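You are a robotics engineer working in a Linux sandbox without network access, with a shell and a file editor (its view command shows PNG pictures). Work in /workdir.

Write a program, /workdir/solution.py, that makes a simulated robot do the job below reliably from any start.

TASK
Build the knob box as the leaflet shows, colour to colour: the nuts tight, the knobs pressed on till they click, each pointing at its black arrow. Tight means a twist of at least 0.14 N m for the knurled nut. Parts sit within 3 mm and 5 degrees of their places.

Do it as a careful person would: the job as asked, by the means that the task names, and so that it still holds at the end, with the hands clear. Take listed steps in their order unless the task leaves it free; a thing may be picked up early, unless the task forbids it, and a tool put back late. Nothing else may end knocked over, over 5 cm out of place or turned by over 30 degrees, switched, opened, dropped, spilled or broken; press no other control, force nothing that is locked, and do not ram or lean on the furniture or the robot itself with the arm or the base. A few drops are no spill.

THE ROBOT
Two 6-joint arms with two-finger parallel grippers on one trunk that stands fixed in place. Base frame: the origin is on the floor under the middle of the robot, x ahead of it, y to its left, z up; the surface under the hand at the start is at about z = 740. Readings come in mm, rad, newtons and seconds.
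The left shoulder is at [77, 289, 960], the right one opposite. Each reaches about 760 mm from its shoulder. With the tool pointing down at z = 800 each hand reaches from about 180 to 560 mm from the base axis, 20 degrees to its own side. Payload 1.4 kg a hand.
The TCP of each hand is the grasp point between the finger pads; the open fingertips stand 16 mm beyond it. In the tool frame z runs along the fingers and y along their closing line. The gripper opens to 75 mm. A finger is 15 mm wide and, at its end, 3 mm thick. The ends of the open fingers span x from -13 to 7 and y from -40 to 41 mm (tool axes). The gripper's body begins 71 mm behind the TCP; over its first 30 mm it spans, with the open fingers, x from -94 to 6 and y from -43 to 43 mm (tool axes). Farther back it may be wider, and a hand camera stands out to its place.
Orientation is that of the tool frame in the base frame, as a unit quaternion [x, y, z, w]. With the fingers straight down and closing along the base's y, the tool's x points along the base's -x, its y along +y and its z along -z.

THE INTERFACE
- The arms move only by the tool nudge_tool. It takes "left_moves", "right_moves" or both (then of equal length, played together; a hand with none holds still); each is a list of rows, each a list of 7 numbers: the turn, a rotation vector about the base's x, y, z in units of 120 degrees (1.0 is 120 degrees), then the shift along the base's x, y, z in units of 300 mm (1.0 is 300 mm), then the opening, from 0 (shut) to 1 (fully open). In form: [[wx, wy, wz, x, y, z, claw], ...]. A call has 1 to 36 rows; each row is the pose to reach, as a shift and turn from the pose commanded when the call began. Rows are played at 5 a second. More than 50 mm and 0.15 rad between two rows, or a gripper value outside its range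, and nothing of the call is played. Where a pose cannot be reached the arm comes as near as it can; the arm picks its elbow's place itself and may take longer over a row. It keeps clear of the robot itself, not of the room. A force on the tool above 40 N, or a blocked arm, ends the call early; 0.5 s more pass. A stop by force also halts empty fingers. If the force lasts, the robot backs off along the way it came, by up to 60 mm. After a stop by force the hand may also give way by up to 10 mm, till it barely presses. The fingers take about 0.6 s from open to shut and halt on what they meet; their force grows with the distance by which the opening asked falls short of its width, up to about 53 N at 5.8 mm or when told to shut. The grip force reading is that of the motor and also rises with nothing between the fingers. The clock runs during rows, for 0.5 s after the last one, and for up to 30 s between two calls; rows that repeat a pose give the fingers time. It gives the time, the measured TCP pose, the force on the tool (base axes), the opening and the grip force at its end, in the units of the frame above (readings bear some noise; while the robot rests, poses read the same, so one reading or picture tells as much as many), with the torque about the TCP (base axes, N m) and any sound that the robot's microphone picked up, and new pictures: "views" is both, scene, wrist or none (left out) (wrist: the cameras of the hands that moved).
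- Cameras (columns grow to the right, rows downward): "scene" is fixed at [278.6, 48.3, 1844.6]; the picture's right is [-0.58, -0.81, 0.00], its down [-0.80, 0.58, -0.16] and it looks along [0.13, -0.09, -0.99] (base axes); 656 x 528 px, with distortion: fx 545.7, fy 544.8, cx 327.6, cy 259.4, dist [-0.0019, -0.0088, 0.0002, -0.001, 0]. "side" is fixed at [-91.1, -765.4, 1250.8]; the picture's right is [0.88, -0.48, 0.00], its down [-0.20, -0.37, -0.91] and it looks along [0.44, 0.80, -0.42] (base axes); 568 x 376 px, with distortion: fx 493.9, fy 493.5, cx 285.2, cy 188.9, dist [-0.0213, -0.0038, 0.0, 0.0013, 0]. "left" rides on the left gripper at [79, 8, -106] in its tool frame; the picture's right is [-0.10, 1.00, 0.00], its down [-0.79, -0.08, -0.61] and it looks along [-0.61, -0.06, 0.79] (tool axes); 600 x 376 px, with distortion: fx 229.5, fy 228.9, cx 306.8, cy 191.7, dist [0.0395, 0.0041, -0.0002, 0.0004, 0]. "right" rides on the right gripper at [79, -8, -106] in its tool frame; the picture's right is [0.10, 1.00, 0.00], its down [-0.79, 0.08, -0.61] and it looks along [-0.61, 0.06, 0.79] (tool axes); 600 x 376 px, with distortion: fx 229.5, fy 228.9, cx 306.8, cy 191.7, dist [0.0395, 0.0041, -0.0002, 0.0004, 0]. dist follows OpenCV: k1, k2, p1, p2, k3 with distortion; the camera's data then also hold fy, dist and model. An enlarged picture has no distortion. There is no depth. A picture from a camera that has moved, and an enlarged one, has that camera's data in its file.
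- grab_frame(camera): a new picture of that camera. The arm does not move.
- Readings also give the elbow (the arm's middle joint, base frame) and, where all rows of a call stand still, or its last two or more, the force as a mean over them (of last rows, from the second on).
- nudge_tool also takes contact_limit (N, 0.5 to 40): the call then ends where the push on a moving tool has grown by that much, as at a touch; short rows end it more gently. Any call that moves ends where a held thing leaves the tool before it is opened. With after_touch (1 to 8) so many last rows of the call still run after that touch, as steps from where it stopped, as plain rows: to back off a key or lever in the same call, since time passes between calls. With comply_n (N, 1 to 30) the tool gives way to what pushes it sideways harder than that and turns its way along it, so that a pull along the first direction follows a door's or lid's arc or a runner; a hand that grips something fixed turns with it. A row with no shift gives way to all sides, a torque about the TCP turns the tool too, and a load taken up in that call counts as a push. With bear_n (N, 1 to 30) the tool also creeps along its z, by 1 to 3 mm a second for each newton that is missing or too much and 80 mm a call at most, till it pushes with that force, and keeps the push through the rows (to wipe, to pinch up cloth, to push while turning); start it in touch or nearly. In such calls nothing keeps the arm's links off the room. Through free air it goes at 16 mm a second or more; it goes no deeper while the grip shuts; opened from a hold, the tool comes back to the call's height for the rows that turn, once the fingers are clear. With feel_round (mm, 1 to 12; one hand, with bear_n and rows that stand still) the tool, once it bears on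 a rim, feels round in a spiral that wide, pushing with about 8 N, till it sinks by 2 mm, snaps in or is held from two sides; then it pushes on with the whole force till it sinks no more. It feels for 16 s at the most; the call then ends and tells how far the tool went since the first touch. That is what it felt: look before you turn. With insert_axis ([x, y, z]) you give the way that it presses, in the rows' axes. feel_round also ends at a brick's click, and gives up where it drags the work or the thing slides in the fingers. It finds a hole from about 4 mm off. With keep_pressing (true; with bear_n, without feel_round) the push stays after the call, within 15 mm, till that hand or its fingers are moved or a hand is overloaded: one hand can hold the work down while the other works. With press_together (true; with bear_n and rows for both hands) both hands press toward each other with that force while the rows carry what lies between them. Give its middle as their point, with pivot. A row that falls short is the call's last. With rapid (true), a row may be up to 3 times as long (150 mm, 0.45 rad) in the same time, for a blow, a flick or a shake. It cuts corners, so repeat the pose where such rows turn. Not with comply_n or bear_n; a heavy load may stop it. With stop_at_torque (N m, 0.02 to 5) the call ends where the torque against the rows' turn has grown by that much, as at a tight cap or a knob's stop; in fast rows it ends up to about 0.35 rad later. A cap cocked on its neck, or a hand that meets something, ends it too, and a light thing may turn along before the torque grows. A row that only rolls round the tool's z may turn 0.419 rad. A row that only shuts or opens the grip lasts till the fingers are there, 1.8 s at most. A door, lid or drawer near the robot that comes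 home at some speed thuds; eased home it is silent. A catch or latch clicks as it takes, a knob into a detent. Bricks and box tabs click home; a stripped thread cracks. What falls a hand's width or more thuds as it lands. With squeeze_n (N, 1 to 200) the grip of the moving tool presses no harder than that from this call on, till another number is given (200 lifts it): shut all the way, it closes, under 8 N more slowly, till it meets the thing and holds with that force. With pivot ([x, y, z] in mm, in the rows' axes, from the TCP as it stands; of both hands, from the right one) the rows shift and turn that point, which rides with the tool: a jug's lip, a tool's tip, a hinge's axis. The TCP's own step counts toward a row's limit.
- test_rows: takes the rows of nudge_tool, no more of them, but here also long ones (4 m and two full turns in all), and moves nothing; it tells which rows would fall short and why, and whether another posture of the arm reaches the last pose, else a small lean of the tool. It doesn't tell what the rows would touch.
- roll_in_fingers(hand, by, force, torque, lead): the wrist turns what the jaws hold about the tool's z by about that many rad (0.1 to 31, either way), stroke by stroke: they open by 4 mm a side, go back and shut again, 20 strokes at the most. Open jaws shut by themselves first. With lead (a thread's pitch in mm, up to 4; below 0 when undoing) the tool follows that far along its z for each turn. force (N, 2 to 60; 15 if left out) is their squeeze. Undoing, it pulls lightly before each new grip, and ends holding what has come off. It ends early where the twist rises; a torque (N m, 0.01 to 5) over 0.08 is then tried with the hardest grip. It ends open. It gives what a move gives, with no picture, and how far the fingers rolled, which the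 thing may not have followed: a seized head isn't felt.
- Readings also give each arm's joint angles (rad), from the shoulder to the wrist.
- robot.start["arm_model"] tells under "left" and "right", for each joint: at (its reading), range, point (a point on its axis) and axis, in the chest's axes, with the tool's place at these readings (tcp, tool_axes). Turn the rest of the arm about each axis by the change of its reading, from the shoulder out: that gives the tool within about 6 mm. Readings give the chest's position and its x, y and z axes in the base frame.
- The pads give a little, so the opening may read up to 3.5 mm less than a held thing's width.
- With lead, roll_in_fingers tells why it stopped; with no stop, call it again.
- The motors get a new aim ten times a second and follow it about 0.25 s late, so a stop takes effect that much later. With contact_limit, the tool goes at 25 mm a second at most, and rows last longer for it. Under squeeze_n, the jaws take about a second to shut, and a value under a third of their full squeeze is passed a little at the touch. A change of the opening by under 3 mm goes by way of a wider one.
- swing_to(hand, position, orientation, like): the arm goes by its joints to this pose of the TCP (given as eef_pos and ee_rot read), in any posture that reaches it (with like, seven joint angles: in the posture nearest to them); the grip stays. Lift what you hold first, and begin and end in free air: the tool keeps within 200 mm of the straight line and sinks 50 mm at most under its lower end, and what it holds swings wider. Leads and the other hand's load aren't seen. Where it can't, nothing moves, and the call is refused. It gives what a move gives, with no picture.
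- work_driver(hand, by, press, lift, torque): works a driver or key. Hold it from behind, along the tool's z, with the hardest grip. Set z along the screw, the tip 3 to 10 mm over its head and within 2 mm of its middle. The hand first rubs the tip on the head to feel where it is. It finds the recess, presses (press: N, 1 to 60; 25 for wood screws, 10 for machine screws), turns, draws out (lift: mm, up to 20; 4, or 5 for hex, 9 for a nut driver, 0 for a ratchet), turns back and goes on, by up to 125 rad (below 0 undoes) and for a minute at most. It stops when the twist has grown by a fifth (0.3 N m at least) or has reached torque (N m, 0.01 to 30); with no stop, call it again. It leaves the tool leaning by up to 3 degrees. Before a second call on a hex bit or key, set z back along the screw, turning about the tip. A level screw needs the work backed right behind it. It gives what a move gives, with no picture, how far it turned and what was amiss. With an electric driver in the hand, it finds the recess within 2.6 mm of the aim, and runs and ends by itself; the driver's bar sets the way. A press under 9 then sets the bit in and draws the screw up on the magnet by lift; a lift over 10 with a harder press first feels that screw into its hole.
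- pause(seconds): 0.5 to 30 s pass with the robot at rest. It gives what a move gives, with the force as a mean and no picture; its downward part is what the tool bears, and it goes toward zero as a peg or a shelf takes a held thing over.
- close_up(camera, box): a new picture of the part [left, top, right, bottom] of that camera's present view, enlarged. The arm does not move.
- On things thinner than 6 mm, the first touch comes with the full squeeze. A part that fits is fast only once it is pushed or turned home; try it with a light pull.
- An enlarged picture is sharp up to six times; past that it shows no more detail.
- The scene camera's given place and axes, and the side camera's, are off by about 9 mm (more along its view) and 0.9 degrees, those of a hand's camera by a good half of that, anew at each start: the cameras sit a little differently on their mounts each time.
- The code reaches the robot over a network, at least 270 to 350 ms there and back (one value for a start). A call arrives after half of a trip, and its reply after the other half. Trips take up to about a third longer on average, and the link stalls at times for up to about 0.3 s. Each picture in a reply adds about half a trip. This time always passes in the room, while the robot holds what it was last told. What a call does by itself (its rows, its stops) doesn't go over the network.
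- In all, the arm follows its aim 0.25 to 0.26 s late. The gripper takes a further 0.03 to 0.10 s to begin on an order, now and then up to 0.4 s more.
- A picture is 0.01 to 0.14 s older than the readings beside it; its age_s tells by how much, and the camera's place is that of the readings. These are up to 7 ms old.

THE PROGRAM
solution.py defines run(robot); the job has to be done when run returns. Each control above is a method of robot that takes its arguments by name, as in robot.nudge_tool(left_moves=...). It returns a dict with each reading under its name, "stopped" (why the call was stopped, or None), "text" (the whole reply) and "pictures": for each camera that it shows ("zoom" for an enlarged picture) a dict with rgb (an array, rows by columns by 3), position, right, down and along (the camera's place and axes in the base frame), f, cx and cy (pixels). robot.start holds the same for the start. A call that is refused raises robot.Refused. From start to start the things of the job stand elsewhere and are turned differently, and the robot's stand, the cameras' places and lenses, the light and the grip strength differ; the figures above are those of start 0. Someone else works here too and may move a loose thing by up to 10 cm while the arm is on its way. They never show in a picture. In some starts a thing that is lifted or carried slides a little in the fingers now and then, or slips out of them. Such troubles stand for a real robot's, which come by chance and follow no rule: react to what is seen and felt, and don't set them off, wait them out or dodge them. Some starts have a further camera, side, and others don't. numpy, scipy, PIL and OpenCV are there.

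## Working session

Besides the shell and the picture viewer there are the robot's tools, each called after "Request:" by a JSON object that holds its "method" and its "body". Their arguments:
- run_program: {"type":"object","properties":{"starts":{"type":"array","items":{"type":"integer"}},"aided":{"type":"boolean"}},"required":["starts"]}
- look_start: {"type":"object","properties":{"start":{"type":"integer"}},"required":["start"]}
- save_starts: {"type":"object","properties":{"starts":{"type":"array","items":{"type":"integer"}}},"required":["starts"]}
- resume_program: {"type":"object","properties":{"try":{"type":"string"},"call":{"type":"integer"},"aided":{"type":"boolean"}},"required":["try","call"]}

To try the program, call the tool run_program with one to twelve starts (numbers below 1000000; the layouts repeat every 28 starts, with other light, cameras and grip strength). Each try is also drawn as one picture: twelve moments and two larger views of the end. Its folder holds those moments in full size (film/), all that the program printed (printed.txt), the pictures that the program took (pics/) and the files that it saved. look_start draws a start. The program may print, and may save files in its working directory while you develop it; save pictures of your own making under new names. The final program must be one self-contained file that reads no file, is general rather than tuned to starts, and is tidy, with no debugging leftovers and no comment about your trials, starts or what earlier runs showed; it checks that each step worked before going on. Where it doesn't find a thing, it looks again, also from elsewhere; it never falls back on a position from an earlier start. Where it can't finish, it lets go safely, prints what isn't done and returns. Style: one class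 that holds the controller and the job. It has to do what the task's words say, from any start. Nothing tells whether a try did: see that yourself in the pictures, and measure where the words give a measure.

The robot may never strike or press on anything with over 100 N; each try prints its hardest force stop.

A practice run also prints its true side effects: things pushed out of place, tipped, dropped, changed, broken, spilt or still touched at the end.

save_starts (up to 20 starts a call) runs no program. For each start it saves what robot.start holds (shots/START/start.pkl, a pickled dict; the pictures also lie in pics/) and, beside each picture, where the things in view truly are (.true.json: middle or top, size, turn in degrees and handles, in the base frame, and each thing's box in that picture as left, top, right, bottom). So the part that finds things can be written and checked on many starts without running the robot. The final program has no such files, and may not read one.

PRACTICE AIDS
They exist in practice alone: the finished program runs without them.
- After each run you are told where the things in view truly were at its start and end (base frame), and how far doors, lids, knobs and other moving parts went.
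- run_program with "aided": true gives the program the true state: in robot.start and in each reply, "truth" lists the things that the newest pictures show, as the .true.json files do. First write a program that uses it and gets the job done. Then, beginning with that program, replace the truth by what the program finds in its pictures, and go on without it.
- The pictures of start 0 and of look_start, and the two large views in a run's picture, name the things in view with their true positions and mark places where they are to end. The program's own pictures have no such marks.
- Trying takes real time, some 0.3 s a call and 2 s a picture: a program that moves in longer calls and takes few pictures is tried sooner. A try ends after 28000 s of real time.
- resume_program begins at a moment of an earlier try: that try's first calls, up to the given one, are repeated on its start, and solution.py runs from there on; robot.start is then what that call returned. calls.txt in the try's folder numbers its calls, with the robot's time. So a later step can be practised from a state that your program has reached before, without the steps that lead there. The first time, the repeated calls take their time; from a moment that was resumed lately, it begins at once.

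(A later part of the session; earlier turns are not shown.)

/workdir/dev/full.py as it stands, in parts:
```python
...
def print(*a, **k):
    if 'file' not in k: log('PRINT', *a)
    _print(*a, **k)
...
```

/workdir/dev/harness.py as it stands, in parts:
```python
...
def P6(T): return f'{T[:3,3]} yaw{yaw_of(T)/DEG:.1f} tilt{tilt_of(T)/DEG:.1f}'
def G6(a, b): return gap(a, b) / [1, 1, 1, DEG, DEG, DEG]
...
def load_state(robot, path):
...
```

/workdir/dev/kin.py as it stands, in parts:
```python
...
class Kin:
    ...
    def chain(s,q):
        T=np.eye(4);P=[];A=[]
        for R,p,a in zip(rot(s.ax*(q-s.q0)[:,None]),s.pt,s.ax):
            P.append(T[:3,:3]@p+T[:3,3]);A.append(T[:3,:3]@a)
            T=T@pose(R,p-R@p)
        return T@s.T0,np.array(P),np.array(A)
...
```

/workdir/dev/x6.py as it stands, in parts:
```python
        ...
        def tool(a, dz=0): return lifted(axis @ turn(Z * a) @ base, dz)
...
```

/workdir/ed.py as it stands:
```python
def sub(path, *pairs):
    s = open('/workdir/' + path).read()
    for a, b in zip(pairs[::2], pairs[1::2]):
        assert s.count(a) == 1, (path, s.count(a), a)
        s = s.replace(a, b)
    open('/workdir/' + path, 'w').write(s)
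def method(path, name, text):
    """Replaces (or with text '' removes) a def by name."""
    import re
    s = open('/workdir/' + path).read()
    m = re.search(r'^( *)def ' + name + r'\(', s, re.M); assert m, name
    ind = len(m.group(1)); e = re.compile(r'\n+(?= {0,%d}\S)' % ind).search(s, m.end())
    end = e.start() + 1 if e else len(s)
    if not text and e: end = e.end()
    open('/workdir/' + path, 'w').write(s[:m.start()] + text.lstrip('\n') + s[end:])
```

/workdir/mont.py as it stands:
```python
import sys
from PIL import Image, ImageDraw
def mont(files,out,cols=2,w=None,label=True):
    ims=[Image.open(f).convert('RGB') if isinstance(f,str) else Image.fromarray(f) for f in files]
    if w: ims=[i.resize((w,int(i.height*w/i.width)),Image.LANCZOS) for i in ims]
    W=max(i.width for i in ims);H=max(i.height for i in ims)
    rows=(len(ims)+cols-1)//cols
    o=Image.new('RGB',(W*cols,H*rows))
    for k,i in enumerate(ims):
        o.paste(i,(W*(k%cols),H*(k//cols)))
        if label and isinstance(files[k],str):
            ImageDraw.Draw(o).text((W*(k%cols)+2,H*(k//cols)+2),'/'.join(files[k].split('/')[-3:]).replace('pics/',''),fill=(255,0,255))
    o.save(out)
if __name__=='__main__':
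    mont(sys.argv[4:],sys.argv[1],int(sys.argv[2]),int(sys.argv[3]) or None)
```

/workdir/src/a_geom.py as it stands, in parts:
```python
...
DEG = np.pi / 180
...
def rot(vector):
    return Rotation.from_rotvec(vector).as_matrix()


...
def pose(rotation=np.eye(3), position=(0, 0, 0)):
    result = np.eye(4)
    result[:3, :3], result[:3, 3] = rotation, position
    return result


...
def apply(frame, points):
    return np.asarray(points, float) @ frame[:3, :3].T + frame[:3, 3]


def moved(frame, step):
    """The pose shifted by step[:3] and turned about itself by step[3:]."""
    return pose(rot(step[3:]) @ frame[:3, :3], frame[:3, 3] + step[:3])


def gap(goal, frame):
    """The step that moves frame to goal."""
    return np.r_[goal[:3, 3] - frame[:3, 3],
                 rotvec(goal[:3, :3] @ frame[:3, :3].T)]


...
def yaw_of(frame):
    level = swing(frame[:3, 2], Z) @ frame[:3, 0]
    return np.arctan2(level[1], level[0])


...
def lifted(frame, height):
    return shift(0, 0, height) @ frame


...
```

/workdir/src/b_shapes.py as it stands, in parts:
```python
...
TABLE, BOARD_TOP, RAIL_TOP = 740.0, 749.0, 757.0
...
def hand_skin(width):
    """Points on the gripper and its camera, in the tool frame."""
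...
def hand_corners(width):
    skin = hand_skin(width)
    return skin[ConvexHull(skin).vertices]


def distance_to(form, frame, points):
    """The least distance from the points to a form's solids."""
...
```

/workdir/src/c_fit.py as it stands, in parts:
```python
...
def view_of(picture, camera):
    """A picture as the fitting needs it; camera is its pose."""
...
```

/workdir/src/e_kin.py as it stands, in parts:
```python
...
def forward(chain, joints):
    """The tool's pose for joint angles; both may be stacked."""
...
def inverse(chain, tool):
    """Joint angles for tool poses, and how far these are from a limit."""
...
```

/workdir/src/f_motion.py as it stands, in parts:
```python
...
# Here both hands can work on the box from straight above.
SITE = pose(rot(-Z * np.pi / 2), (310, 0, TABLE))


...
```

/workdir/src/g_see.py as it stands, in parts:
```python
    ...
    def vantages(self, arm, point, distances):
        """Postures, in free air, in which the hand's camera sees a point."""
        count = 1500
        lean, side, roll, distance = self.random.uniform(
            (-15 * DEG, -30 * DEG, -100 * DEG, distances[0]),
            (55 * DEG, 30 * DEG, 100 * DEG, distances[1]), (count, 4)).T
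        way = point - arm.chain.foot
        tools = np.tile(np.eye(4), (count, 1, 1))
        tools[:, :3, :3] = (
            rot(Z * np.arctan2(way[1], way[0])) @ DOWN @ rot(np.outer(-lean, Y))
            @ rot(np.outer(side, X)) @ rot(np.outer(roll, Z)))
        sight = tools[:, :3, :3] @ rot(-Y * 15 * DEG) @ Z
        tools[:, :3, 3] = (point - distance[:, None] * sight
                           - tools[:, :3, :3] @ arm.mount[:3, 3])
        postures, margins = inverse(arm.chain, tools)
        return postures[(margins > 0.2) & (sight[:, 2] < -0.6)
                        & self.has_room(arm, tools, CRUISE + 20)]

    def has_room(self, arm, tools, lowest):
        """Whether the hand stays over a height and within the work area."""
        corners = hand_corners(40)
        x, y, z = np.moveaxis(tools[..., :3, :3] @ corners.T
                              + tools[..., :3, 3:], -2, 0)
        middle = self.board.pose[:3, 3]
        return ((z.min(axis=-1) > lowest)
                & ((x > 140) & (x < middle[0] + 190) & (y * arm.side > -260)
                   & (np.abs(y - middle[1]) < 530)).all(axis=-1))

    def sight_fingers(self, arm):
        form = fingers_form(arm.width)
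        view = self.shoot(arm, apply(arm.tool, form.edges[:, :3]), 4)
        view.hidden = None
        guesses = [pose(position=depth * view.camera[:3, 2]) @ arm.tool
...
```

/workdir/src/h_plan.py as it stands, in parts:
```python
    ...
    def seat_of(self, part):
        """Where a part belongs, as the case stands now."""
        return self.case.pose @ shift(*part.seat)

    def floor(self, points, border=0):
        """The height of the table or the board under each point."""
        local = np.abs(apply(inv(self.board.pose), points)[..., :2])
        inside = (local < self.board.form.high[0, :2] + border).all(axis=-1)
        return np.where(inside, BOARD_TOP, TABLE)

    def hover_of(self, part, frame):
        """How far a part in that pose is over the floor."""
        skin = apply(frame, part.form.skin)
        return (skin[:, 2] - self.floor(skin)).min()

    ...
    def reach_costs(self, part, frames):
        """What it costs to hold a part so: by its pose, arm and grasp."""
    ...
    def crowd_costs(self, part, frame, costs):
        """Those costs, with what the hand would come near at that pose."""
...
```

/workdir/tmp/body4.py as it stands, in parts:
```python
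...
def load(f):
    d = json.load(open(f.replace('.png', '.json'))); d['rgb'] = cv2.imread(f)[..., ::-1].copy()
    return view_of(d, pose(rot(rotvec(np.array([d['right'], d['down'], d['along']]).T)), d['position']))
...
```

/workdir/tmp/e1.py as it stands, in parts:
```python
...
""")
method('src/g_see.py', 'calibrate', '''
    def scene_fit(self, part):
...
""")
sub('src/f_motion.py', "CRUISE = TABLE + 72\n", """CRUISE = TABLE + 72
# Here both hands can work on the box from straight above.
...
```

View /workdir/tmp/a.png

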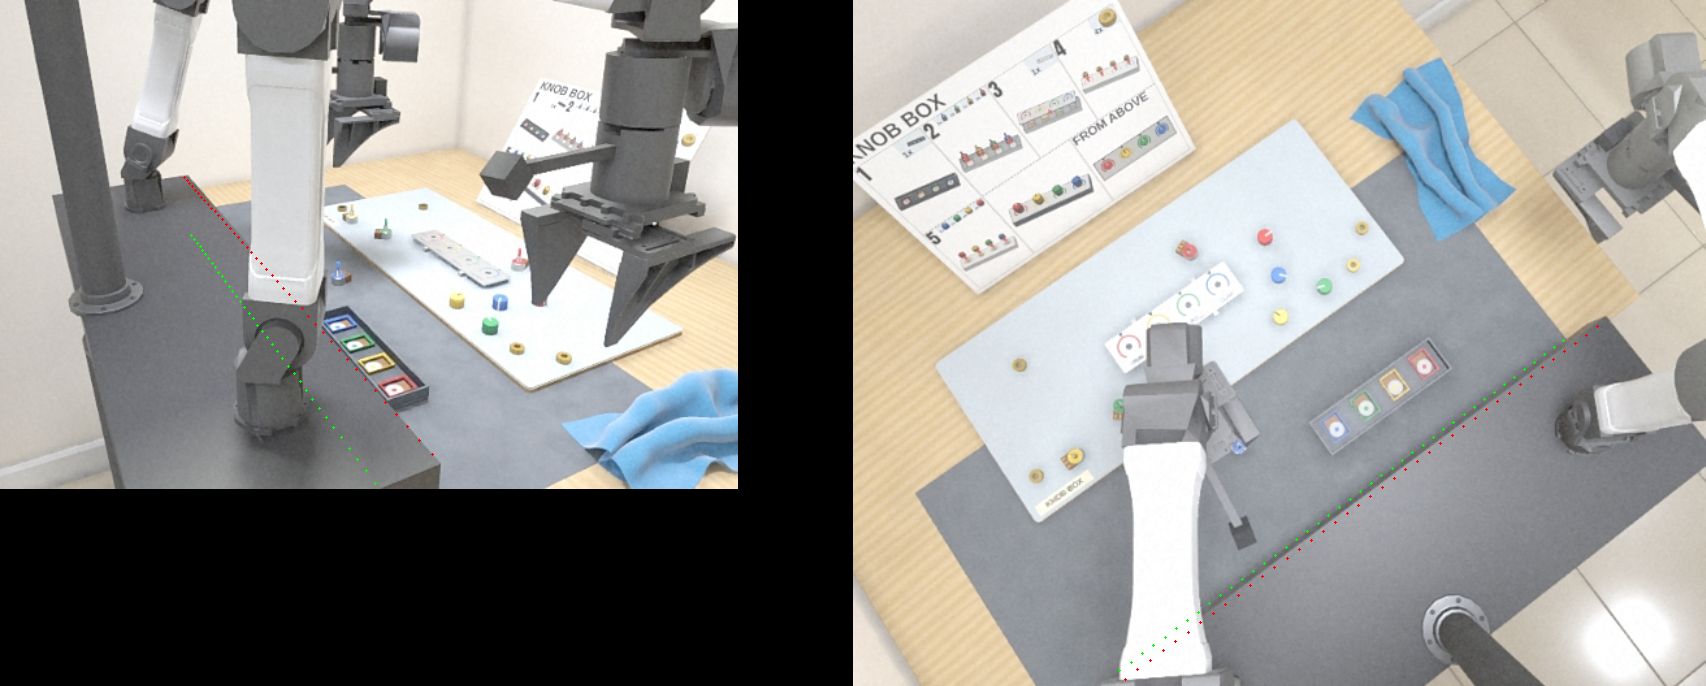

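```bash
cd /workdir && python3 - <<'EOF'
import sys; sys.path.insert(0, '/workdir')
from ed import *
method('src/g_see.py', 'has_room', '''
    def has_room(self, arm, tools, lowest):
        """Whether the hand stays over a height, within the work area and
        clear of the robot's stand."""
        points = np.vstack([hand_corners(40), WRIST_BALL])
        x, y, z = np.moveaxis(tools[..., :3, :3] @ points.T
                              + tools[..., :3, 3:], -2, 0)
        stand = np.hypot(np.maximum(x - STAND[0], 0), np.maximum(z - STAND[1], 0))
        middle = self.board.pose[:3, 3]
        return ((z.min(axis=-1) > lowest) & (stand[..., -1] > 78)
                & ((stand > 14) & (x > 80) & (x < middle[0] + 190)
                   & (y * arm.side > -260)
                   & (np.abs(y - middle[1]) < 530)).all(axis=-1))
''')
sub('src/f_motion.py', "SITE = pose(rot(-Z * np.pi / 2), (310, 0, TABLE))\n", """SITE = pose(rot(-Z * np.pi / 2), (340, 0, TABLE))
# The front top edge of the robot's stand (x, z), and the middle of the ball
# round the gripper that the robot keeps clear of it.
STAND, WRIST_BALL = (165, 860), (-49, 0, -88)
""")
EOF
cat > off.py <<'EOF'
import sys, os, glob, pickle
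os.makedirs('/workdir/tmp/off', exist_ok=True); os.chdir('/workdir/tmp/off')
exec(compile(''.join(open(f).read() for f in sorted(glob.glob('/workdir/src/*.py')) + ['/workdir/dev/harness.py']), 'all.py', 'exec'))
class NoRobot:
    class Refused(Exception): pass
    start = {}
def state(run, n=-1):
    fs = sorted(glob.glob(f'/workdir/runs/{run}/state_*.pkl'), key=lambda f: int(f.split('_')[-1][:-4]))
    return load_state(NoRobot, fs[n])
def rec(path):
    d = pickle.load(open(glob.glob('/workdir/runs/' + path + '*.pkl')[0], 'rb'))
    v = view_of(dict(rgb=cv2.imdecode(d['png'], 1), f=d['f'], cx=d['centre'][0], cy=d['centre'][1]), d['camera'])
    if d['hidden'] is not None: v.hidden = cv2.imdecode(d['hidden'], 0)
    return v, d
EOF
cat > tmp/p1.py <<'EOF'
exec(open('/workdir/off.py').read())
b = state('023_start2')
T, Q, bad, names = pickle.load(open('/workdir/tmp/body2.pkl', 'rb'))
ok = np.where(np.array(names) == 'left', b.has_room(b.arms[0], T, 0), b.has_room(b.arms[1], T, 0)); print('bad passed', (ok & bad).sum(), 'good refused', (~ok & ~bad).sum(), (~bad).sum())
print([(a.nominal.at - a.chain.at) / DEG for a in b.arms], b.arms[0].chain.limits.T / DEG)
G = b.grasps['panel']; p = b.panel
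for arm in b.arms[:1]:
    t1 = p.pose @ np.array([g.tool for g in G]); t2 = b.seat_of(p) @ np.array([g.tool for g in G])
    q, m1 = inverse(arm.chain, t1); q2, m2 = inverse(arm.chain, t2)
    for i in np.argsort(-np.minimum(m1, m2))[:12]:
        g = G[i]; print(i, g.lean, g.tool[:3, 3], '%.2f %.2f | %.2f %.2f' % (m1[i], inverse(arm.chain, lifted(t1[i], 70))[1], m2[i], inverse(arm.chain, lifted(t2[i], 70))[1]), q[i] / DEG, q2[i] / DEG)
EOF
python3 tmp/p1.py
```

```text
bad passed 1 good refused 106 694
[array([-0.4, -0.5,  1. , -1.4, -0.7, -0.9]), array([ 0.1,  0.6, -0.4, -0.2,  0.5,  0. ])] [[-148.  -88.    2.  -88.    2. -118.]
 [ 173.  118.  175.   88.  178.  118.]]
23 50 [-7.3 -0.7  9.4] 0.19 0.10 | 0.68 0.74 [  8.8  74.6  40.6  53.8  41.9 -76. ] [ 40.8  28.4 136.1 -22.5  56.7 -36.7]
89 50 [ 6.7 -0.7  9.4] 0.19 0.09 | 0.72 0.77 [ 10.2  74.8  40.4  52.2  42.2 -73.8] [ 42.7  29.7 133.9 -22.5  57.9 -34.9]
56 50 [-21.3  -0.7   9.4] 0.19 0.09 | 0.65 0.71 [  7.3  74.7  40.4  55.6  41.6 -78.2] [ 38.8  27.2 138.  -22.2  55.5 -38.6]
155 50 [34.7 -0.7  9.4] 0.17 0.07 | 0.80 0.85 [ 13.2  75.7  38.8  49.7  42.9 -69.6] [ 46.2  32.3 129.3 -22.1  60.1 -31.9]
122 50 [-49.3  -0.7   9.4] 0.17 0.06 | 0.58 0.65 [  4.3  75.4  38.7  60.   41.1 -82.8] [ 34.5  24.9 141.5 -20.7  52.9 -43. ]
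53 45 [-20.   -0.8  10. ] 0.17 0.04 | 0.70 0.78 [  8.8  74.6  38.5  57.4  46.7 -77.1] [ 40.9  26.3 134.7 -14.4  59.9 -39.1]
119 45 [-48.   -0.8  10. ] 0.16 0.03 | 0.64 0.71 [  5.8  74.6  38.3  60.5  46.3 -81.2] [ 36.8  23.8 138.5 -13.6  57.6 -43.2]
20 45 [-6.  -0.8 10. ] 0.16 0.03 | 0.74 0.81 [ 10.2  74.9  38.   56.3  47.  -75.1] [ 42.8  27.6 132.6 -14.5  60.9 -37.3]
185 45 [-62.   -0.8  10. ] 0.16 0.01 | 0.61 0.69 [  4.3  75.   37.6  62.4  46.1 -83.3] [ 34.5  22.7 140.2 -12.8  56.4 -45.5]
221 50 [48.7 -0.7  9.4] 0.15 0.05 | 0.84 0.89 [ 14.6  76.5  37.4  48.9  43.4 -67.6] [ 47.8  33.6 126.7 -21.6  61.2 -30.5]
188 50 [-63.3  -0.7   9.4] 0.15 0.03 | 0.56 0.63 [  2.8  76.1  37.2  62.5  41.  -85.1] [ 32.1  23.9 143.  -19.6  51.5 -45.5]
86 45 [ 8.  -0.8 10. ] 0.15 0.01 | 0.78 0.85 [ 11.7  75.4  37.1  55.3  47.3 -73.2] [ 44.5  28.9 130.3 -14.4  62.  -35.7]
```

```bash
cd /workdir && cat > tmp/p1.py <<'EOF'
exec(open('/workdir/off.py').read())
b = state('023_start2')
G = b.grasps['panel']; p = b.panel; print(P6(p.pose), b.hover_of(p, p.pose))
idx = [23, 89, 56, 155, 122, 53, 119, 20]
for fr in (p.pose, lifted(b.seat_of(p), 8), b.seat_of(p)):
    c = b.reach_costs(p, [fr])[0]; print(c[0, idx], b.crowd_costs(p, fr, c.copy())[0, idx])
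    for i in idx[:1] + idx[3:4] + idx[5:6]:
        skin = apply(fr @ G[i].tool, hand_skin(G[i].opening))
        print('  ', i, 'floor %.1f' % (skin[:, 2] - b.floor(skin)).min(), skin[skin[:, 2].argmin()], 'self %.1f' % distance_to(p.form, fr, skin), [(q.name, round(distance_to(q.form, q.pose, skin), 1)) for q in b.parts if q.pose is not None and q is not p and distance_to(q.form, q.pose, skin) < 20])
EOF
python3 tmp/p1.py; ./lg 023_start5 260 | awk '/STEP mount panel/,0' | grep -v 'site_case\|fit_in\|pick\|stops so' | head -30;  ./lg 023_start7 330 | awk '/STEP mount panel/,0' | grep 'lower\|wiggle\|SEAT\|plan\|find' | head -30
```

```text
[595.7 116.2 757. ] yaw-89.8 tilt1.1 7.115186632229438
[10.1 10.3 10.4 11.7 12.3  inf  inf  inf] [inf inf inf inf inf inf inf inf]
   23 floor 2.2 [555.8 116.  751.2] self 7.7 []
   155 floor 2.1 [556.   74.  751.1] self 0.2 []
   53 floor 2.2 [555.8 130.  751.2] self 7.7 []
[8.2 8.3 8.3 9.1 9.1 7.2 8.  7.1] [9.  9.1 9.1 inf 9.9 7.9 8.7 7.8]
   23 floor 26.0 [264.3  -7.9 766. ] self 7.7 [('case', np.float64(7.2))]
   155 floor 25.8 [264.8 -49.9 765.8] self 0.2 [('case', np.float64(7.2))]
   53 floor 26.1 [264.1   6.1 766.1] self 7.7 [('case', np.float64(7.2))]
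[8.2 8.3 8.3 9.1 9.1 7.2 8.  7.1] [9.1 9.2 9.2 inf 9.9 8.  8.8 7.9]
   23 floor 18.0 [264.3  -7.9 758. ] self 7.7 [('case', np.float64(6.8)), ('green knob', np.float64(18.5))]
   155 floor 17.8 [264.8 -49.9 757.8] self 0.2 [('case', np.float64(6.0))]
   53 floor 18.1 [264.1   6.1 758.1] self 7.7 [('case', np.float64(6.8))]
[214 397] STEP mount panel
[214 397] plan panel right lean 27 idx 1032 final True [304.5 -29.2 768.1] yaw-90.4 tilt0.0
[215 402] travel left [210. 330. 960.] miss [-0.2 -0. -0.8 0.1 0.3 0.4]
[216 407] travel right [534. -49. 813.2] miss [0.4 -0.4 -0.3 -0. -0.2 -0.]
[217 407] find 0217_098 panel s0.93 m0.97 n404 d [1.1 2.2 -0.9 0.3 -0.1 0.] [535. -31.6 756.1] yaw-89.5 tilt0.2 0.3s
[217 407] plan panel right lean 27 idx 1312 final True [304.5 -29.2 768.1] yaw-90.4 tilt0.0
[218 411] lower [-0.3 0.4 0.6] rot [0.1 0.3 -0.1]
[219 413] grip right (0,) 57.2 F [0.2 -0.3 1.]
[219 413] watch left 
[220 416] travel left [310.4 155.7 920.9] miss [0.1 -0.5 1.5 -0.1 -0.5 -0.2]
[221 416] find 0221_099 case s0.75 m0.86 n1522 d [-2.3 1.2 -9.4 -0.2 0.4 0.2] [302.2 -28. 735.6] yaw-90.2 tilt0.5 0.6s
[222 420] travel right [304. -44.2 832.2] miss [3.2 2.6 2.4 1. -0.2 0.]
[223 420] find 0223_100 panel s0.89 m0.98 n550 d [-2.4 -1.3 -3.2 -0.3 0.3 -0.2] [298.9 -33.4 810.2] yaw-90.6 tilt1.3 0.4s
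[240 439] lower [-3.4 -5.1 51.8] (0.4 -2.5 z50.1 F-0) (1.7 0.4 z43.2 F0) (1.2 0.5 z38.1 F-0) (0.3 -0.5 z34.4 F0) (0.9 -0.2 z32.2 F0) (-0.4 0.7 z29.8 F-0) (-1.8 0.4 z26.3 F0) (-1.1 1.4 z23.8 F0) (-1.0 1.3 z20.7 F-1) (-0.2 0.9 z18.2 F0) (0.5 -0.7 z15.1 F-0) (0.6
[242 441] grip right (75.0,) 75.1 F [0.2 -0.3 0.1]
[244 443] find 0244_101 panel s0.88 m0.91 n498 d [0.3 -0.1 1.5 0. 0.3 -0.] [302.7 -28. 760.1] yaw-90.2 tilt0.3 0.3s
[244 443] SEAT panel True [0.3 -0.1 1.5 0. 0.3 -0.] TRUE [1. -1. 0. 0.] tilt 0
[245 445] STATE mount panel real 712s cpu 96s
[245 445] PRINT Not done: fitting the red nut, tightening the red nut, fitting the yellow nut, tightening the yellow nut, fitting the green nut, tightening the green nut, fitting the blue nut, tightening the blue nut, fitting the red knob, fitting the yellow k
[245 445] END
[840 1238] plan panel right lean 27 idx 1098 final True [304.5 -3.3 765.9] yaw-90.3 tilt0.0
[844 1250] find 0844_846 panel s0.92 m0.96 n506 d [0.3 1.8 -0.2 -0.3 -1.1 0.1] [565.7 28.8 756.8] yaw-119.2 tilt0.2 0.4s
[844 1250] plan panel right lean 27 idx 1098 final True [304.5 -3.3 765.9] yaw-90.3 tilt0.0
[846 1256] find 0846_847 panel s0.93 m0.99 n490 d [-1.6 0.9 -0.8 -0.1 0.1 0.1] [564.1 29.6 755.9] yaw-119.1 tilt0.2 0.4s
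[846 1256] plan panel right lean 34 idx 1313 final True [304.5 -3.3 765.9] yaw-90.3 tilt0.0
[848 1260] find 0848_848 panel s0.93 m1.04 n402 d [0.2 0.8 0.3 0.1 -0.1 0.] [564.3 30.4 756.3] yaw-119.1 tilt0.2 0.4s
[848 1260] plan panel right lean 34 idx 1313 final True [304.5 -3.3 765.9] yaw-90.3 tilt0.0
[849 1265] lower [0.9 -1.7 1.3] rot [0. -0.1 0.4]
[852 1269] find 0852_849 case s0.79 m0.92 n1574 d [-1.8 1.4 -3.7 -0.5 1. -0.1] [302.7 -1.9 739.2] yaw-90.4 tilt1.1 0.6s
[854 1274] find 0854_850 panel s0.88 m0.97 n550 d [-0.4 -2.8 -1.2 -0.4 0.2 -0.4] [301.5 -10.2 805.4] yaw-90.8 tilt1.8 0.3s
[868 1290] lower [-1.4 -8.1 43.6] (0.4 -4.0 z41.2 F-1) (-0.6 -1.0 z36.3 F-0) (-1.1 -0.7 z32.1 F-0) (-2.0 -1.0 z30.1 F0) (1.0 2.0 z28.0 F-1) (-1.6 1.4 z24.1 F1) (-1.4 -1.1 z21.3 F-0) (-1.4 -1.2 z17.0 F-1) (-1.7 -1.1 z12.6 F-0) (-0.5 -0.0 z10.9 F-1) (1.4 1.3 z8.7 F0) (1.2 1.2 z6.3 F-0) (1.1 1.1 z4.7 F1) (1.4 0.8 z4.4 F4) rot [-0.7
[872 1293] find 0872_851 panel s0.93 m0.95 n492 d [1. 0.9 1. -0.3 -0. -0.] [304. -0.8 763.1] yaw-90.4 tilt0.3 0.3s
[872 1293] SEAT panel True [1. 0.9 1. -0.3 -0. -0.] TRUE [1. 1. 0. 0.] tilt 0
```

```bash
cd /workdir && ./lg 023_start7 200 | awk '/relocate case/,/STATE prepare/' | grep -v 'site_case\|fit_in\|pick\|stops so\|adjust\|travel' | cut -c1-170 | head -34; ls shots | tr '\n' ' '; ls runs/023_start7/ov | grep '^0181\|^0290' ; python3 mont.py tmp/a.png 2 600 runs/023_start7/ov/0181_193.jpg runs/023_start7/ov/0290*.jpg
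```

```text
[287 423] relocate case 
[287 423] plan case left lean 34 idx 70 final True [310. -25. 740.] yaw-90.0 tilt0.0
[290 429] find 0290_323 case s0.42 m0.70 n916 d [1.6 -2.9 -5.6 -1.5 0.5 -1.9] [637.8 5.1 749.9] yaw-96.8 tilt7.5 0.5s
[290 429] find 0290_324 case s0.78 m1.13 n830 d [4.3 -3.3 -5.2 -0.8 8.6 0.7] [640.5 4.6 750.2] yaw-94.3 tilt0.7 1.5s
[290 429] plan case left lean 45 idx 72 final True [310. -25. 740.] yaw-90.0 tilt0.0
[291 434] lower [0.7 0.6 1.4] rot [-0.2 0. 0.2]
[292 436] grip left (0,) 30.0 F [-0.9 0.2 0.8]
[292 436] put_down left 
[293 438] NOTE nudge_tool ['stopped in row 9 (left hand): the held thing left the tool; the commanded pose is now the measured one']
[294 439] PRINT Mishap: stopped in row 9 (left hand): the held thing left the tool; the commanded pose is now the measured one
[294 439] withdraw 
[295 440] grip left (0,) 0.0 F [-0.1 0.5 -0.2]
[297 443] grip left (18.0,) 18.1 F [-0.2 0.2 0.1]
[299 448] survey 
[400 541] SURVEY case 617 17 y-90 t7; red pot 373 124 y128 t0; yellow pot 490 144 y-48 t0; green pot 429 312 y-147 t23; blue pot 629 190 y168 t0; panel NONE; red nut 437 
[400 541] relocate case 
[400 541] plan case left lean 45 idx 72 final True [310. -25. 740.] yaw-90.0 tilt0.0
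[402 575] find 0402_460 case s0.80 m1.13 n755 d [2.4 -2.9 -0.4 0. 0.2 -0.1] [619.4 13.8 752.9] yaw-89.7 tilt7.3 0.4s
[402 575] plan case left lean 45 idx 72 final True [310. -25. 740.] yaw-90.0 tilt0.0
[403 578] lower [-0.1 -0.5 1.4] rot [0. 0.2 -0.1]
[404 580] grip left (0,) 30.0 F [-0.8 -0.1 1.4]
[404 580] put_down left 
[405 584] NOTE nudge_tool ["left hand out of reach, approached as far as the arm can: row 15 (row 15: the arm would meet the robot's body; short by 13.0 mm and 0.017 rad)
[407 585] find 0407_461 case s0.58 m0.81 n362 d [1.2 -0. 0.4 2.6 -2.5 0.4] [336.4 7.8 790.1] yaw-86.6 tilt9.5 0.2s
[407 585] find 0407_462 case s0.81 m1.06 n554 d [3.3 1.9 -1.7 2.8 -9.5 -1.2] [338.5 9.7 788.] yaw-87.8 tilt13.6 0.6s
[417 597] lower [15.6 43.1 25.] (16.5 34.5 z15.9 F-5) (16.9 31.4 z11.9 F-8) (17.1 29.5 z10.7 F-4) (17.1 29.4 z10.8 F-3) (17.1 29.4 z10.8 F-3) (17.1 29.4 z10.8 F-4) (17.1 
[419 600] grip left (48.0,) 48.1 F [-0.6 0.3 -3.4]
[420 602] calibrate case 3
[423 606] find 0423_463 case s0.44 m0.36 n1024 d [42.9 -19.3 -3.3 -0.8 -0.3 1.5] [352.9 -44.3 736.7] yaw-88.5 tilt0.8 0.6s
[423 606] ERR calibrate the case is not where it was
[423 606] PRINT Mishap: the case is not where it was
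[423 606] withdraw 
[423 606] survey 
[520 696] SURVEY case 350 68 y-89 t0; red pot 395 127 y151 t0; yellow pot 490 144 y-48 t0; green pot 429 312 y-147 t23; blue pot 629 190 y168 t0; panel 553 25 y-119 t1; r
0 1 10 11 12 13 14 15 16 17 18 19 2 3 4 5 6 7 8 9 0181_193.jpg
0181_193.pkl
0181_194.jpg
0181_194.pkl
0181_195.jpg
0181_195.pkl
0290_323.jpg
0290_323.pkl
0290_324.jpg
0290_324.pkl
```

View /workdir/tmp/a.png

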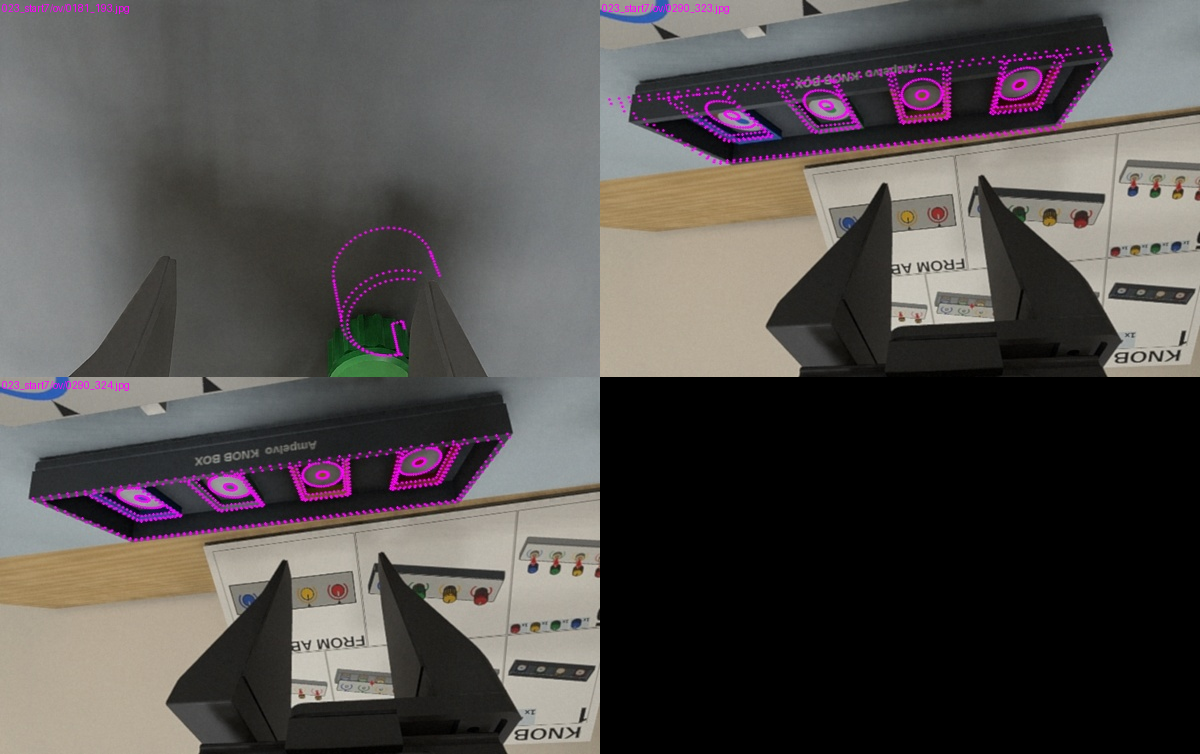

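```bash
cd /workdir && cat > tmp/p1.py <<'EOF'
exec(open('/workdir/off.py').read())
for r in (0, 2, 4, 5, 7):
  for n in (1, -1):
    b = state(f'023_start{r}', n)
    print(r, [(a.nominal.at - a.chain.at) / DEG for a in b.arms], G6(b.scene.mount, b.scene.given), P6(b.board.pose))
print(np.array([s.miss for s in b.sightings]), [a.chain.foot for a in b.arms])
EOF
python3 tmp/p1.py | sed 's/array//g; s/  */ /g'; ./lg 023_start7 200 | grep -A2 'travel' | grep 'find' | awk '/pot|knob/' | cut -c1-120 | sed -n '1,12p'; ./lg 023_start7 200 | grep 'find.*\(board\|panel\)' | head -8 | cut -c1-140; python3 -c "
import pickle
for n in (0,7,8,14):
    d=pickle.load(open(f'/workdir/shots/{n}/start.pkl','rb')); print(d['chest position'], d['chest axes'], d['arm_model']['left']['point'][0])"
```

```text
0 [([-0.8, 0.6, -0.1, 2.6, 0.2, -2.7]), ([ 2.1, -0.6, 1. , -0.9, 2.9, -0.1])] [-9.2 1. 3.2 0.5 0. 1. ] [548.5 71.8 740. ] yaw-88.9 tilt0.0
0 [([-0.8, 0.6, -0.1, 2.6, 0.2, -2.7]), ([ 2.1, -0.6, 1. , -0.9, 2.9, -0.1])] [-9.2 1. 3.2 0.5 0. 1. ] [548.5 71.8 740. ] yaw-88.9 tilt0.0
2 [([-0.3, -0.6, 1.1, -1.3, -1. , -0.9]), ([-0. , 0.2, 0.1, -0.1, 0.3, 0.1])] [-7.9 1.3 6.8 0.1 -0.6 0.6] [605.8 114.6 740. ] yaw-90.0 tilt0.0
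2 [([-0.4, -0.5, 1. , -1.4, -0.7, -0.9]), ([ 0.1, 0.6, -0.4, -0.2, 0.5, 0. ])] [-0.8 -0.8 8.1 0.2 -0.5 0.8] [607.9 116.9 740. ] yaw-89.8 tilt0.0
4 [([-1.5, 1.1, -0.6, 4.3, -0.3, -1.3]), ([ 2.7, 0. , 0.6, -1.1, 3. , -1.4])] [-15.3 5.8 -3. 0.2 -0.2 1.7] [543.4 176.4 739.9] yaw-88.8 tilt0.0
4 [([-2.3, 0.8, -0.2, 4. , -0.2, -1.2]), ([ 2.9, 1. , -0.8, -1. , 2.7, -1.9])] [-13.2 6.6 -2.1 0.3 -0.1 2.6] [544.4 184.1 739.9] yaw-87.8 tilt0.0
5 [([-0.6, 0.1, 1. , 1.8, -0.9, 0.6]), ([-0.4, -0. , 0.7, 1.4, -1.5, -1.6])] [ 0.1 -1.2 -2.8 0.1 0.2 -0.3] [545. -33.8 740. ] yaw-89.6 tilt0.0
5 [([-0.7, 0.3, 0.8, 1.9, -0.8, 0.4]), ([-0.2, 0.2, 0.4, 1.4, -1.1, -1.3])] [ 2.6 -1.4 -5.4 0.2 0.4 -0.4] [546.3 -32.9 740. ] yaw-89.7 tilt0.0
7 [([ 3. , -0.3, 0.2, -5.9, -0.2, 1. ]), ([-4.3, 1.1, -0.6, 3.9, -1.1, 1.6])] [ 14.2 -12. 9.4 0.3 -1.3 -3.2] [565.3 34.3 739.9] yaw-93.6 tilt0.0
7 [([ 3.3, 0. , -0.2, -5.9, -0.2, 1. ]), ([-4.5, 0.8, 0.1, 3.5, -0.9, 1.5])] [ 21.6 -14.9 10.5 0.3 -0.9 -3.5] [565.6 31. 739.9] yaw-93.9 tilt0.0
[0.9 1.2 0.7 1.1 0.7 1.1 1. 1.4 2.5 0.8 0.6 1. 1.6 2.8 3.5 2.2 3.3 4. 2.5 2.7 2.2 7.2] [([ 59.9, 299.9, 918.9]), ([ 59.9, -300.1, 918.9])]
[168 268] find 0168_189 yellow knob s0.81 m1.15 n202 d [-3.8 2.1 4.1 2.9 -0.4 -0.8] [331.7 -48.7 744.7] yaw-131.9 tilt0.
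[168 268] find 0168_190 yellow knob s0.81 m1.15 n202 d [-0. -0. 0. -0. 0.1 0.] [331.6 -48.7 744.8] yaw-131.9 tilt0.3 0.0
[172 276] find 0172_191 yellow knob s0.80 m0.90 n140 d [2.3 -0.8 -4. 1.2 -1. 1.6] [333.7 -221.6 761.5] yaw-148.1 tilt1.5
[172 276] find 0172_192 yellow knob s0.80 m0.90 n140 d [0.1 -0. -0. -0.1 -0.1 -0.] [333.7 -221.7 761.5] yaw-148.2 tilt1.
[181 289] find 0181_193 green knob s0.20 m0.08 n141 d [-2.2 25.1 17.8 -5.1 -2.2 -0.4] [271.9 -44.4 757.9] yaw-31.2 tilt5
[181 289] find 0181_194 green knob s0.26 m0.47 n143 d [22.9 39.8 2.1 -5.1 -21.2 -1.8] [297. -29.7 742.2] yaw-32.6 tilt22
[277 407] find 0277_319 green knob s0.75 m1.07 n202 d [-2.2 0.2 5.4 0.3 0.6 1.8] [298.9 -21. 745.7] yaw-28.7 tilt0.6 0.1
[277 407] find 0277_320 green knob s0.75 m1.07 n202 d [-0. 0. 0. 0. 0.1 0.] [298.9 -20.9 745.7] yaw-28.6 tilt0.6 0.0s
[281 416] find 0281_321 green knob s0.81 m0.94 n140 d [1.2 1.2 -2.8 -1.1 1.2 -1.] [330.4 221.3 760.5] yaw-0.9 tilt2.0 0.
[281 416] find 0281_322 green knob s0.81 m0.94 n140 d [0. -0. -0. -0. 0. -0.] [330.4 221.3 760.5] yaw-0.9 tilt2.0 0.0s
[522 723] find 0522_588 blue knob s0.84 m1.09 n203 d [-3.3 0.9 4.8 0.2 1.5 1.] [265.6 -100.9 745.] yaw-13.3 tilt0.3 0.1s
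[522 723] find 0522_589 blue knob s0.83 m1.09 n203 d [-0. -0.1 0.1 -0.1 0. -0.] [265.6 -100.9 745.1] yaw-13.3 tilt0.4 0.
[0 0] STEP find_board 
[38 25] find 0038_043 board s0.98 m0.89 n280 d [0.8 -36.8 -13. -0.6 0.9 1.5] [532. 48.3 727.] yaw-90.4 tilt1.1 1.2s
[39 51] STATE find_board real 128s cpu 26s
[42 56] find 0042_044 panel s0.97 m1.07 n525 d [11.9 -26.3 26. -4.1 -3.5 1.5] [531.1 59.2 758.4] yaw-90.5 tilt1.3 0.5s
[45 60] find 0045_046 panel s0.89 m1.11 n521 d [-6.3 28.1 -13.7 3.2 4.7 -1.1] [525. 87.2 743.3] yaw-91.6 tilt5.7 4.7s
[48 71] find 0048_048 panel s0.85 m0.97 n367 d [0.8 1.4 -5.1 0. 0.9 0.] [558.6 60.4 752.] yaw-90.6 tilt0.9 1.5s
[50 80] find 0050_049 panel s0.86 m1.01 n487 d [0.1 -1. -1.4 -0.2 0. 0.] [562.1 60.3 755.7] yaw-90.7 tilt0.2 1.4s
[52 85] find 0052_050 panel s0.88 m0.99 n454 d [1.1 -0.9 1.9 -0.1 -0.4 -0.1] [566.7 60.5 758.9] yaw-91.0 tilt0.4 1.8s
[0.2, 0.1, 960.1] [[1.0, -0.0004, 0.0], [0.0004, 1.0, 0.0], [0.0, 0.0, 1.0]] [60.0, 300.0, -40.9]
[-0.1, -0.1, 959.8] [[1.0, -0.0004, 0.0], [0.0004, 1.0, 0.0], [0.0, 0.0, 1.0]] [60.0, 300.0, -40.9]
[0.0, 0.1, 960.1] [[1.0, -0.0004, 0.0], [0.0004, 1.0, 0.0], [0.0, 0.0, 1.0]] [60.0, 300.0, -40.9]
[0.2, -0.0, 959.9] [[1.0, -0.0004, 0.0], [0.0004, 1.0, 0.0], [0.0, 0.0, 1.0]] [60.0, 300.0, -40.9]
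```

```bash
cd /workdir && cat > tmp/cal.py <<'EOF'
exec(open('/workdir/off.py').read())
TR = {2: (605, 115), 4: (555, 165), 5: (555, -35), 7: (555, 65)}
def adjust(self, foot=(0,0,0), wrist=(0,0,0), scale=(0,)*6, js=(2.3,)*6, tr=None):
    eyes = [*self.arms, self.scene]
    spreads = np.array([np.array(js) * DEG] * 2 + [[*foot, *wrist]] * 2 + [scale] * 2 + [[3.5] * 3 + [0.35 * DEG] * 3] * 2 + [[10] * 3 + [0.7 * DEG] * 3] + [[50, 50, 0.3, 0.002, 0.002, 0.2]] * len(self.marks))
    q0 = np.array([0, .8, 1.5, .8, 1.57, 0])
    def misses(values):
        steps = values.reshape(-1, 6) * spreads
        for i, arm in enumerate(self.arms):
            arm.chain.at = arm.nominal.at - steps[i]; arm.chain.foot = arm.nominal.foot + steps[2 + i, :3]; arm.chain.wrist = arm.nominal.wrist + steps[2 + i, 3:]; arm.sc = steps[4 + i]
        for eye, step in zip(eyes, steps[6:]): eye.mount = moved(eye.given, step)
        for mark, step in zip(self.marks, steps[9:]): mark.pose = moved(mark.given, step)
        result = [values]
        for s in self.sightings:
            tool = s.eye.tool if s.joints is None else forward(s.eye.chain, s.joints + s.eye.sc * (s.joints - q0))
            miss = s.weight @ gap(tool @ s.eye.mount @ s.seen, s.mark.pose if s.mark else tool)
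            s.miss = norm(miss); result.append(miss / (1 + (s.miss / 5) ** 2) ** 0.25)
        return np.concatenate(result)
    r = least_squares(misses, np.zeros(spreads.size), method='lm', ftol=1e-3); misses(r.x); st = r.x.reshape(-1, 6) * spreads
    return 'cost %.0f prior %.0f' % (2 * r.cost, r.x @ r.x), self.board.pose[:2, 3] - tr, round(yaw_of(self.board.pose) / DEG + 90, 1), st[:2].ravel() / DEG, st[2:4][spreads[2:4] > 0], st[4:6][spreads[4:6] > 0] * 100
for r in map(int, sys.argv[1:]):
    b = state(f'023_start{r}')
    for k in ({}, dict(foot=(15,)*3), dict(wrist=(15,)*3), dict(foot=(15,)*3, wrist=(15,)*3), dict(foot=(15,)*3, scale=(.02,)*6)):
        print(r, list(k), *adjust(b, tr=TR[r], **k), flush=True)
EOF
export OMP_NUM_THREADS=1 OPENBLAS_NUM_THREADS=1; (python3 tmp/cal.py 7 2 > tmp/o1) & (python3 tmp/cal.py 4 5 > tmp/o2); wait; cat tmp/o1 tmp/o2 | sed 's/  */ /g'
```

```text
7 [] cost 187 prior 79 [ 10.6 -34. ] -3.9 [ 3.3 0. -0.2 -5.9 -0.2 1. -4.5 0.8 0.1 3.5 -0.9 1.5] [] []
7 ['foot'] cost 119 prior 44 [-1.9 -3.6] -0.7 [ 0.2 0.7 -0.7 -6.1 -0. 1.1 -0.9 0.5 -0.4 4. -0.8 1.8] [-27.8 2. 3.1 7.3 -1.4 -4.4] []
7 ['wrist'] cost 165 prior 73 [ 10.7 -30.8] -3.7 [ 3. 0.3 -0.2 -6. -0.2 0.9 -4.3 0.6 0. 3.6 -0.9 1.6] [ 1. 0.1 2.3 -0.3 -0.4 -2.8] []
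7 ['foot', 'wrist'] cost 107 prior 43 [-1.8 -3.3] -0.7 [ 0.2 0.7 -0.7 -6. -0. 1.1 -0.8 0.6 -0.3 3.8 -0.8 1.9] [-27.6 2.8 2.8 0.6 0.3 -0.2 6.8 -2.9 -1. 0.2 -0.2 -3.4] []
7 ['foot', 'scale'] cost 104 prior 44 [-1.6 -3. ] -0.7 [ 0.5 0.8 -0.8 -5.9 -0. 1. -0.7 0.4 -0.3 3.8 -0.7 2. ] [-28.4 2.4 2.4 7.8 -1.9 -4.4] [-1.1 0.1 -0.1 -0.2 -0.2 -0.1 -0.3 -0.7 -0.5 -0.5 1.4 0. ]
2 [] cost 148 prior 25 [2.9 1.9] 0.2 [-0.4 -0.5 1. -1.4 -0.7 -0.9 0.1 0.6 -0.4 -0.2 0.5 0. ] [] []
2 ['foot'] cost 130 prior 24 [ 3.5 -2.8] -0.5 [ 0.4 0.1 0.8 -1.5 -0.6 -0.8 -0.4 0.9 -0.7 -0.3 0.5 0.2] [ 2.6 2.8 2.6 -3.4 -0.5 1.1] []
2 ['wrist'] cost 141 prior 25 [2.4 2.8] 0.2 [-0.5 -0.2 0.9 -1.4 -0.7 -0.9 0.1 0.6 -0.5 -0.2 0.4 0.1] [ 0.6 0.1 1.8 -0.2 0.3 -0.1] []
2 ['foot', 'wrist'] cost 120 prior 22 [ 4.3 -2.9] -0.5 [ 0.5 0. 0.9 -1.6 -0.5 -0.8 -0.3 1. -0.6 -0.5 0.6 0.3] [ 3.1 3.4 3.9 0.1 0.1 -1.5 -3.7 -1.6 4.7 -0.8 -0.1 -3.2] []
2 ['foot', 'scale'] cost 116 prior 28 [ 3.3 -3.1] -0.5 [ 0.7 -0.1 1.5 -2.5 -0.5 -0.7 0.1 0.8 -0.8 -0. 0.6 0.3] [ 2.6 4.4 5.9 -4.2 -0.2 -0.8] [-0.1 -2.2 -0.9 -0.1 0.1 -0. -1.2 0.4 -0.1 -0.5 -0.4 -0. ]
4 [] cost 149 prior 46 [-10.6 19.1] 2.2 [-2.3 0.8 -0.2 4. -0.2 -1.2 2.9 1. -0.8 -1. 2.7 -1.9] [] []
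4 ['foot'] cost 101 prior 26 [-1.3 -2.1] -0.2 [ 0.1 0.3 -0.2 4.3 -0.3 -1.2 0.3 1.2 -0.3 -1.5 2.8 -2. ] [ 14.6 -0.2 -3.6 -11.2 2. 4.5] []
4 ['wrist'] cost 127 prior 41 [-9.9 17.3] 2.1 [-2.1 0.5 -0.1 4. -0.2 -1.2 2.8 1.1 -0.7 -1.1 2.7 -1.9] [-0.5 -0.3 -2.6 1.1 0.1 0.9] []
4 ['foot', 'wrist'] cost 94 prior 25 [-1.4 -1.4] -0.3 [ 0.2 0.4 -0.1 4.1 -0.3 -1.2 0.5 1.3 -0.2 -1.7 2.9 -1.9] [ 14.4 0.9 -1.9 -0.2 -0.3 -1.4 -12. 0.9 7.5 -0.3 -0.1 -3.1] []
4 ['foot', 'scale'] cost 91 prior 26 [-1.1 -2.2] -0.2 [ 0.3 0.3 -0.2 4.2 -0.2 -1.2 0.7 1. -0.5 -1.2 2.9 -1.9] [ 14.1 0.2 -3.4 -10.5 1.7 2.2] [-0.5 -0.7 -0.5 -0.5 0. -0. -0.5 0.5 -0.1 -0.8 0.3 0. ]
5 [] cost 160 prior 18 [-8.7 2.1] 0.3 [-0.7 0.3 0.8 1.9 -0.8 0.4 -0.2 0.2 0.4 1.4 -1.1 -1.3] [] []
5 ['foot'] cost 111 prior 19 [-11.8 3.6] 0.5 [-0.5 1. 0.5 1.6 -0.7 0.7 0.5 0.8 -0.4 1.5 -0.9 -0.7] [-3.5 3.5 4.1 -3. -4.9 0.5] []
5 ['wrist'] cost 138 prior 18 [-8.9 3.6] 0.3 [-0.8 0.8 0.6 1.8 -0.8 0.3 -0.1 0.3 0.3 1.4 -1.1 -1.1] [ 0. 0.8 3.8 0.1 0.1 -0.2] []
5 ['foot', 'wrist'] cost 101 prior 19 [-11.5 3.8] 0.5 [-0.5 1.1 0.4 1.7 -0.7 0.7 0.6 0.9 -0.3 1.3 -0.9 -0.7] [-3.1 3.6 2.8 0.1 0.3 1.1 -3.7 -5.5 3.7 -0.1 -0.1 -3.1] []
5 ['foot', 'scale'] cost 93 prior 21 [-11.3 4. ] 0.5 [-0.1 1.3 -0.1 1.8 -0.7 0.7 0.9 1.1 -0.8 1.3 -0.9 -0.7] [-4.2 4.5 3.5 -4.9 -6.1 1.1] [-1. 0.2 0.6 0.5 -0.3 -0.1 -1.1 -1.4 -0.7 -0.7 0.7 -0. ]
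```

```bash
cd /workdir && python3 - <<'EOF'
s = open('tmp/cal.py').read()
s = s.replace("arm.sc = steps[4 + i]", "arm.sc = 0; arm.chain.links = arm.nominal.links + np.r_[steps[4 + i, 0], steps[4 + i, 1:4] * np.exp(1j * np.angle(arm.nominal.links[1:]))]")
s = s.replace("for k in ({}, dict(foot=(15,)*3), dict(wrist=(15,)*3), dict(foot=(15,)*3, wrist=(15,)*3), dict(foot=(15,)*3, scale=(.02,)*6)):",
 "J = (.7, .7, .7, 3, 2, 2)\n    for k in (dict(scale=(20,0,0,0,0,0), foot=(0,0,5)), dict(foot=(15,)*3, scale=(20,0,0,0,0,0)), dict(foot=(15,6,5), wrist=(1,1,3), js=J)):").replace("* 100\n", "\n")
open('tmp/cal2.py', 'w').write(s)
EOF
export OMP_NUM_THREADS=1 OPENBLAS_NUM_THREADS=1; (python3 tmp/cal2.py 7 2 > tmp/o1) & (python3 tmp/cal2.py 4 5 > tmp/o2); wait; cat tmp/o1 tmp/o2 | sed 's/  */ /g'
```

```text
7 ['scale', 'foot'] cost 146 prior 71 [ 8.2 -28.9] -3.6 [ 3.1 0.8 -0.9 -6. -0. 1.1 -3.9 0.6 -0.6 4. -0.8 1.8] [ 2.6 -4.7] [-6.8 -1.6]
7 ['foot', 'scale'] cost 112 prior 44 [-3. -4.] -0.7 [ 0.2 0.9 -0.9 -6. -0. 1.1 -1. 0.6 -0.6 4.1 -0.8 1.8] [-26.6 0.1 2.9 8.8 0.7 -5. ] [-3.7 -4.3]
7 ['foot', 'wrist', 'js'] cost 109 prior 44 [-1.9 -1. ] -0.4 [-0.1 0.6 -0.6 -6.1 -0. 1.1 -0.5 0.5 -0.3 3.8 -0.8 1.9] [-28.7 2.2 2.9 0.5 0.3 -0.3 8.8 -2.8 -1.5 0.2 -0.2 -3. ] []
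2 ['scale', 'foot'] cost 128 prior 25 [ 1.4 -0.7] -0.1 [-0.1 0.2 0.6 -1.5 -0.6 -0.9 0. 1. -0.8 -0.2 0.5 0.2] [2.3 0.7] [-2.1 -3.8]
2 ['foot', 'scale'] cost 127 prior 25 [ 2.8 -3.4] -0.5 [ 0.4 0.1 0.6 -1.5 -0.6 -0.8 -0.4 1. -0.8 -0.2 0.5 0.2] [ 2.6 1.8 2.3 -2.3 0.7 0.8] [-1.6 -3. ]
2 ['foot', 'wrist', 'js'] cost 127 prior 27 [ 3.8 -1.6] -0.2 [ 0.2 0.1 0.7 -1.5 -0.5 -0.8 -0.1 0.9 -0.5 -0.4 0.5 0.2] [ 1.7 2.5 2.7 0.2 0. -0.7 -2.1 -2.1 3.6 -0.5 0. -2.4] []
4 ['scale', 'foot'] cost 123 prior 43 [-10.1 16.9] 2.0 [-2.1 0.4 -0.3 4.3 -0.2 -1.2 2.8 1.2 -0.3 -1.5 2.8 -1.8] [-3.6 4.6] [0.5 0. ]
4 ['foot', 'scale'] cost 100 prior 27 [-1.4 -2.3] -0.2 [ 0.1 0.4 -0.4 4.3 -0.3 -1.3 0.4 1.2 -0.3 -1.5 2.8 -2. ] [ 15.2 -0.9 -3.9 -11. 2.2 4.5] [-1.5 -0.6]
4 ['foot', 'wrist', 'js'] cost 99 prior 30 [-1.2 -2.9] -0.3 [ 0.2 0.3 -0.1 4.1 -0.3 -1.2 0.3 1.2 -0.2 -1.6 2.8 -1.9] [ 14.8 -0.1 -2. -0.1 -0.3 -1.3 -11.9 0.7 5.9 -0. -0. -2.1] []
5 ['scale', 'foot'] cost 116 prior 20 [-12.1 4.5] 0.5 [-0.7 1. 0.5 1.6 -0.8 0.6 0.3 1.1 -0.8 1.6 -1. -0.9] [3.8 0.2] [-5.8 -6.5]
5 ['foot', 'scale'] cost 107 prior 19 [-12.1 3.4] 0.5 [-0.5 1. 0.5 1.6 -0.7 0.7 0.6 1.1 -0.9 1.6 -0.9 -0.7] [-4. 3. 4. -1. -3.7 0.1] [-0.1 -4.5]
5 ['foot', 'wrist', 'js'] cost 108 prior 24 [-10.4 2.8] 0.2 [-0.2 1. 0.4 1.7 -0.7 0.7 0.3 0.8 -0.2 1.3 -0.9 -0.7] [-0.6 4.4 2.2 0.1 0.2 1.3 -3.2 -4.1 2.8 0. -0. -2.5] []
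```

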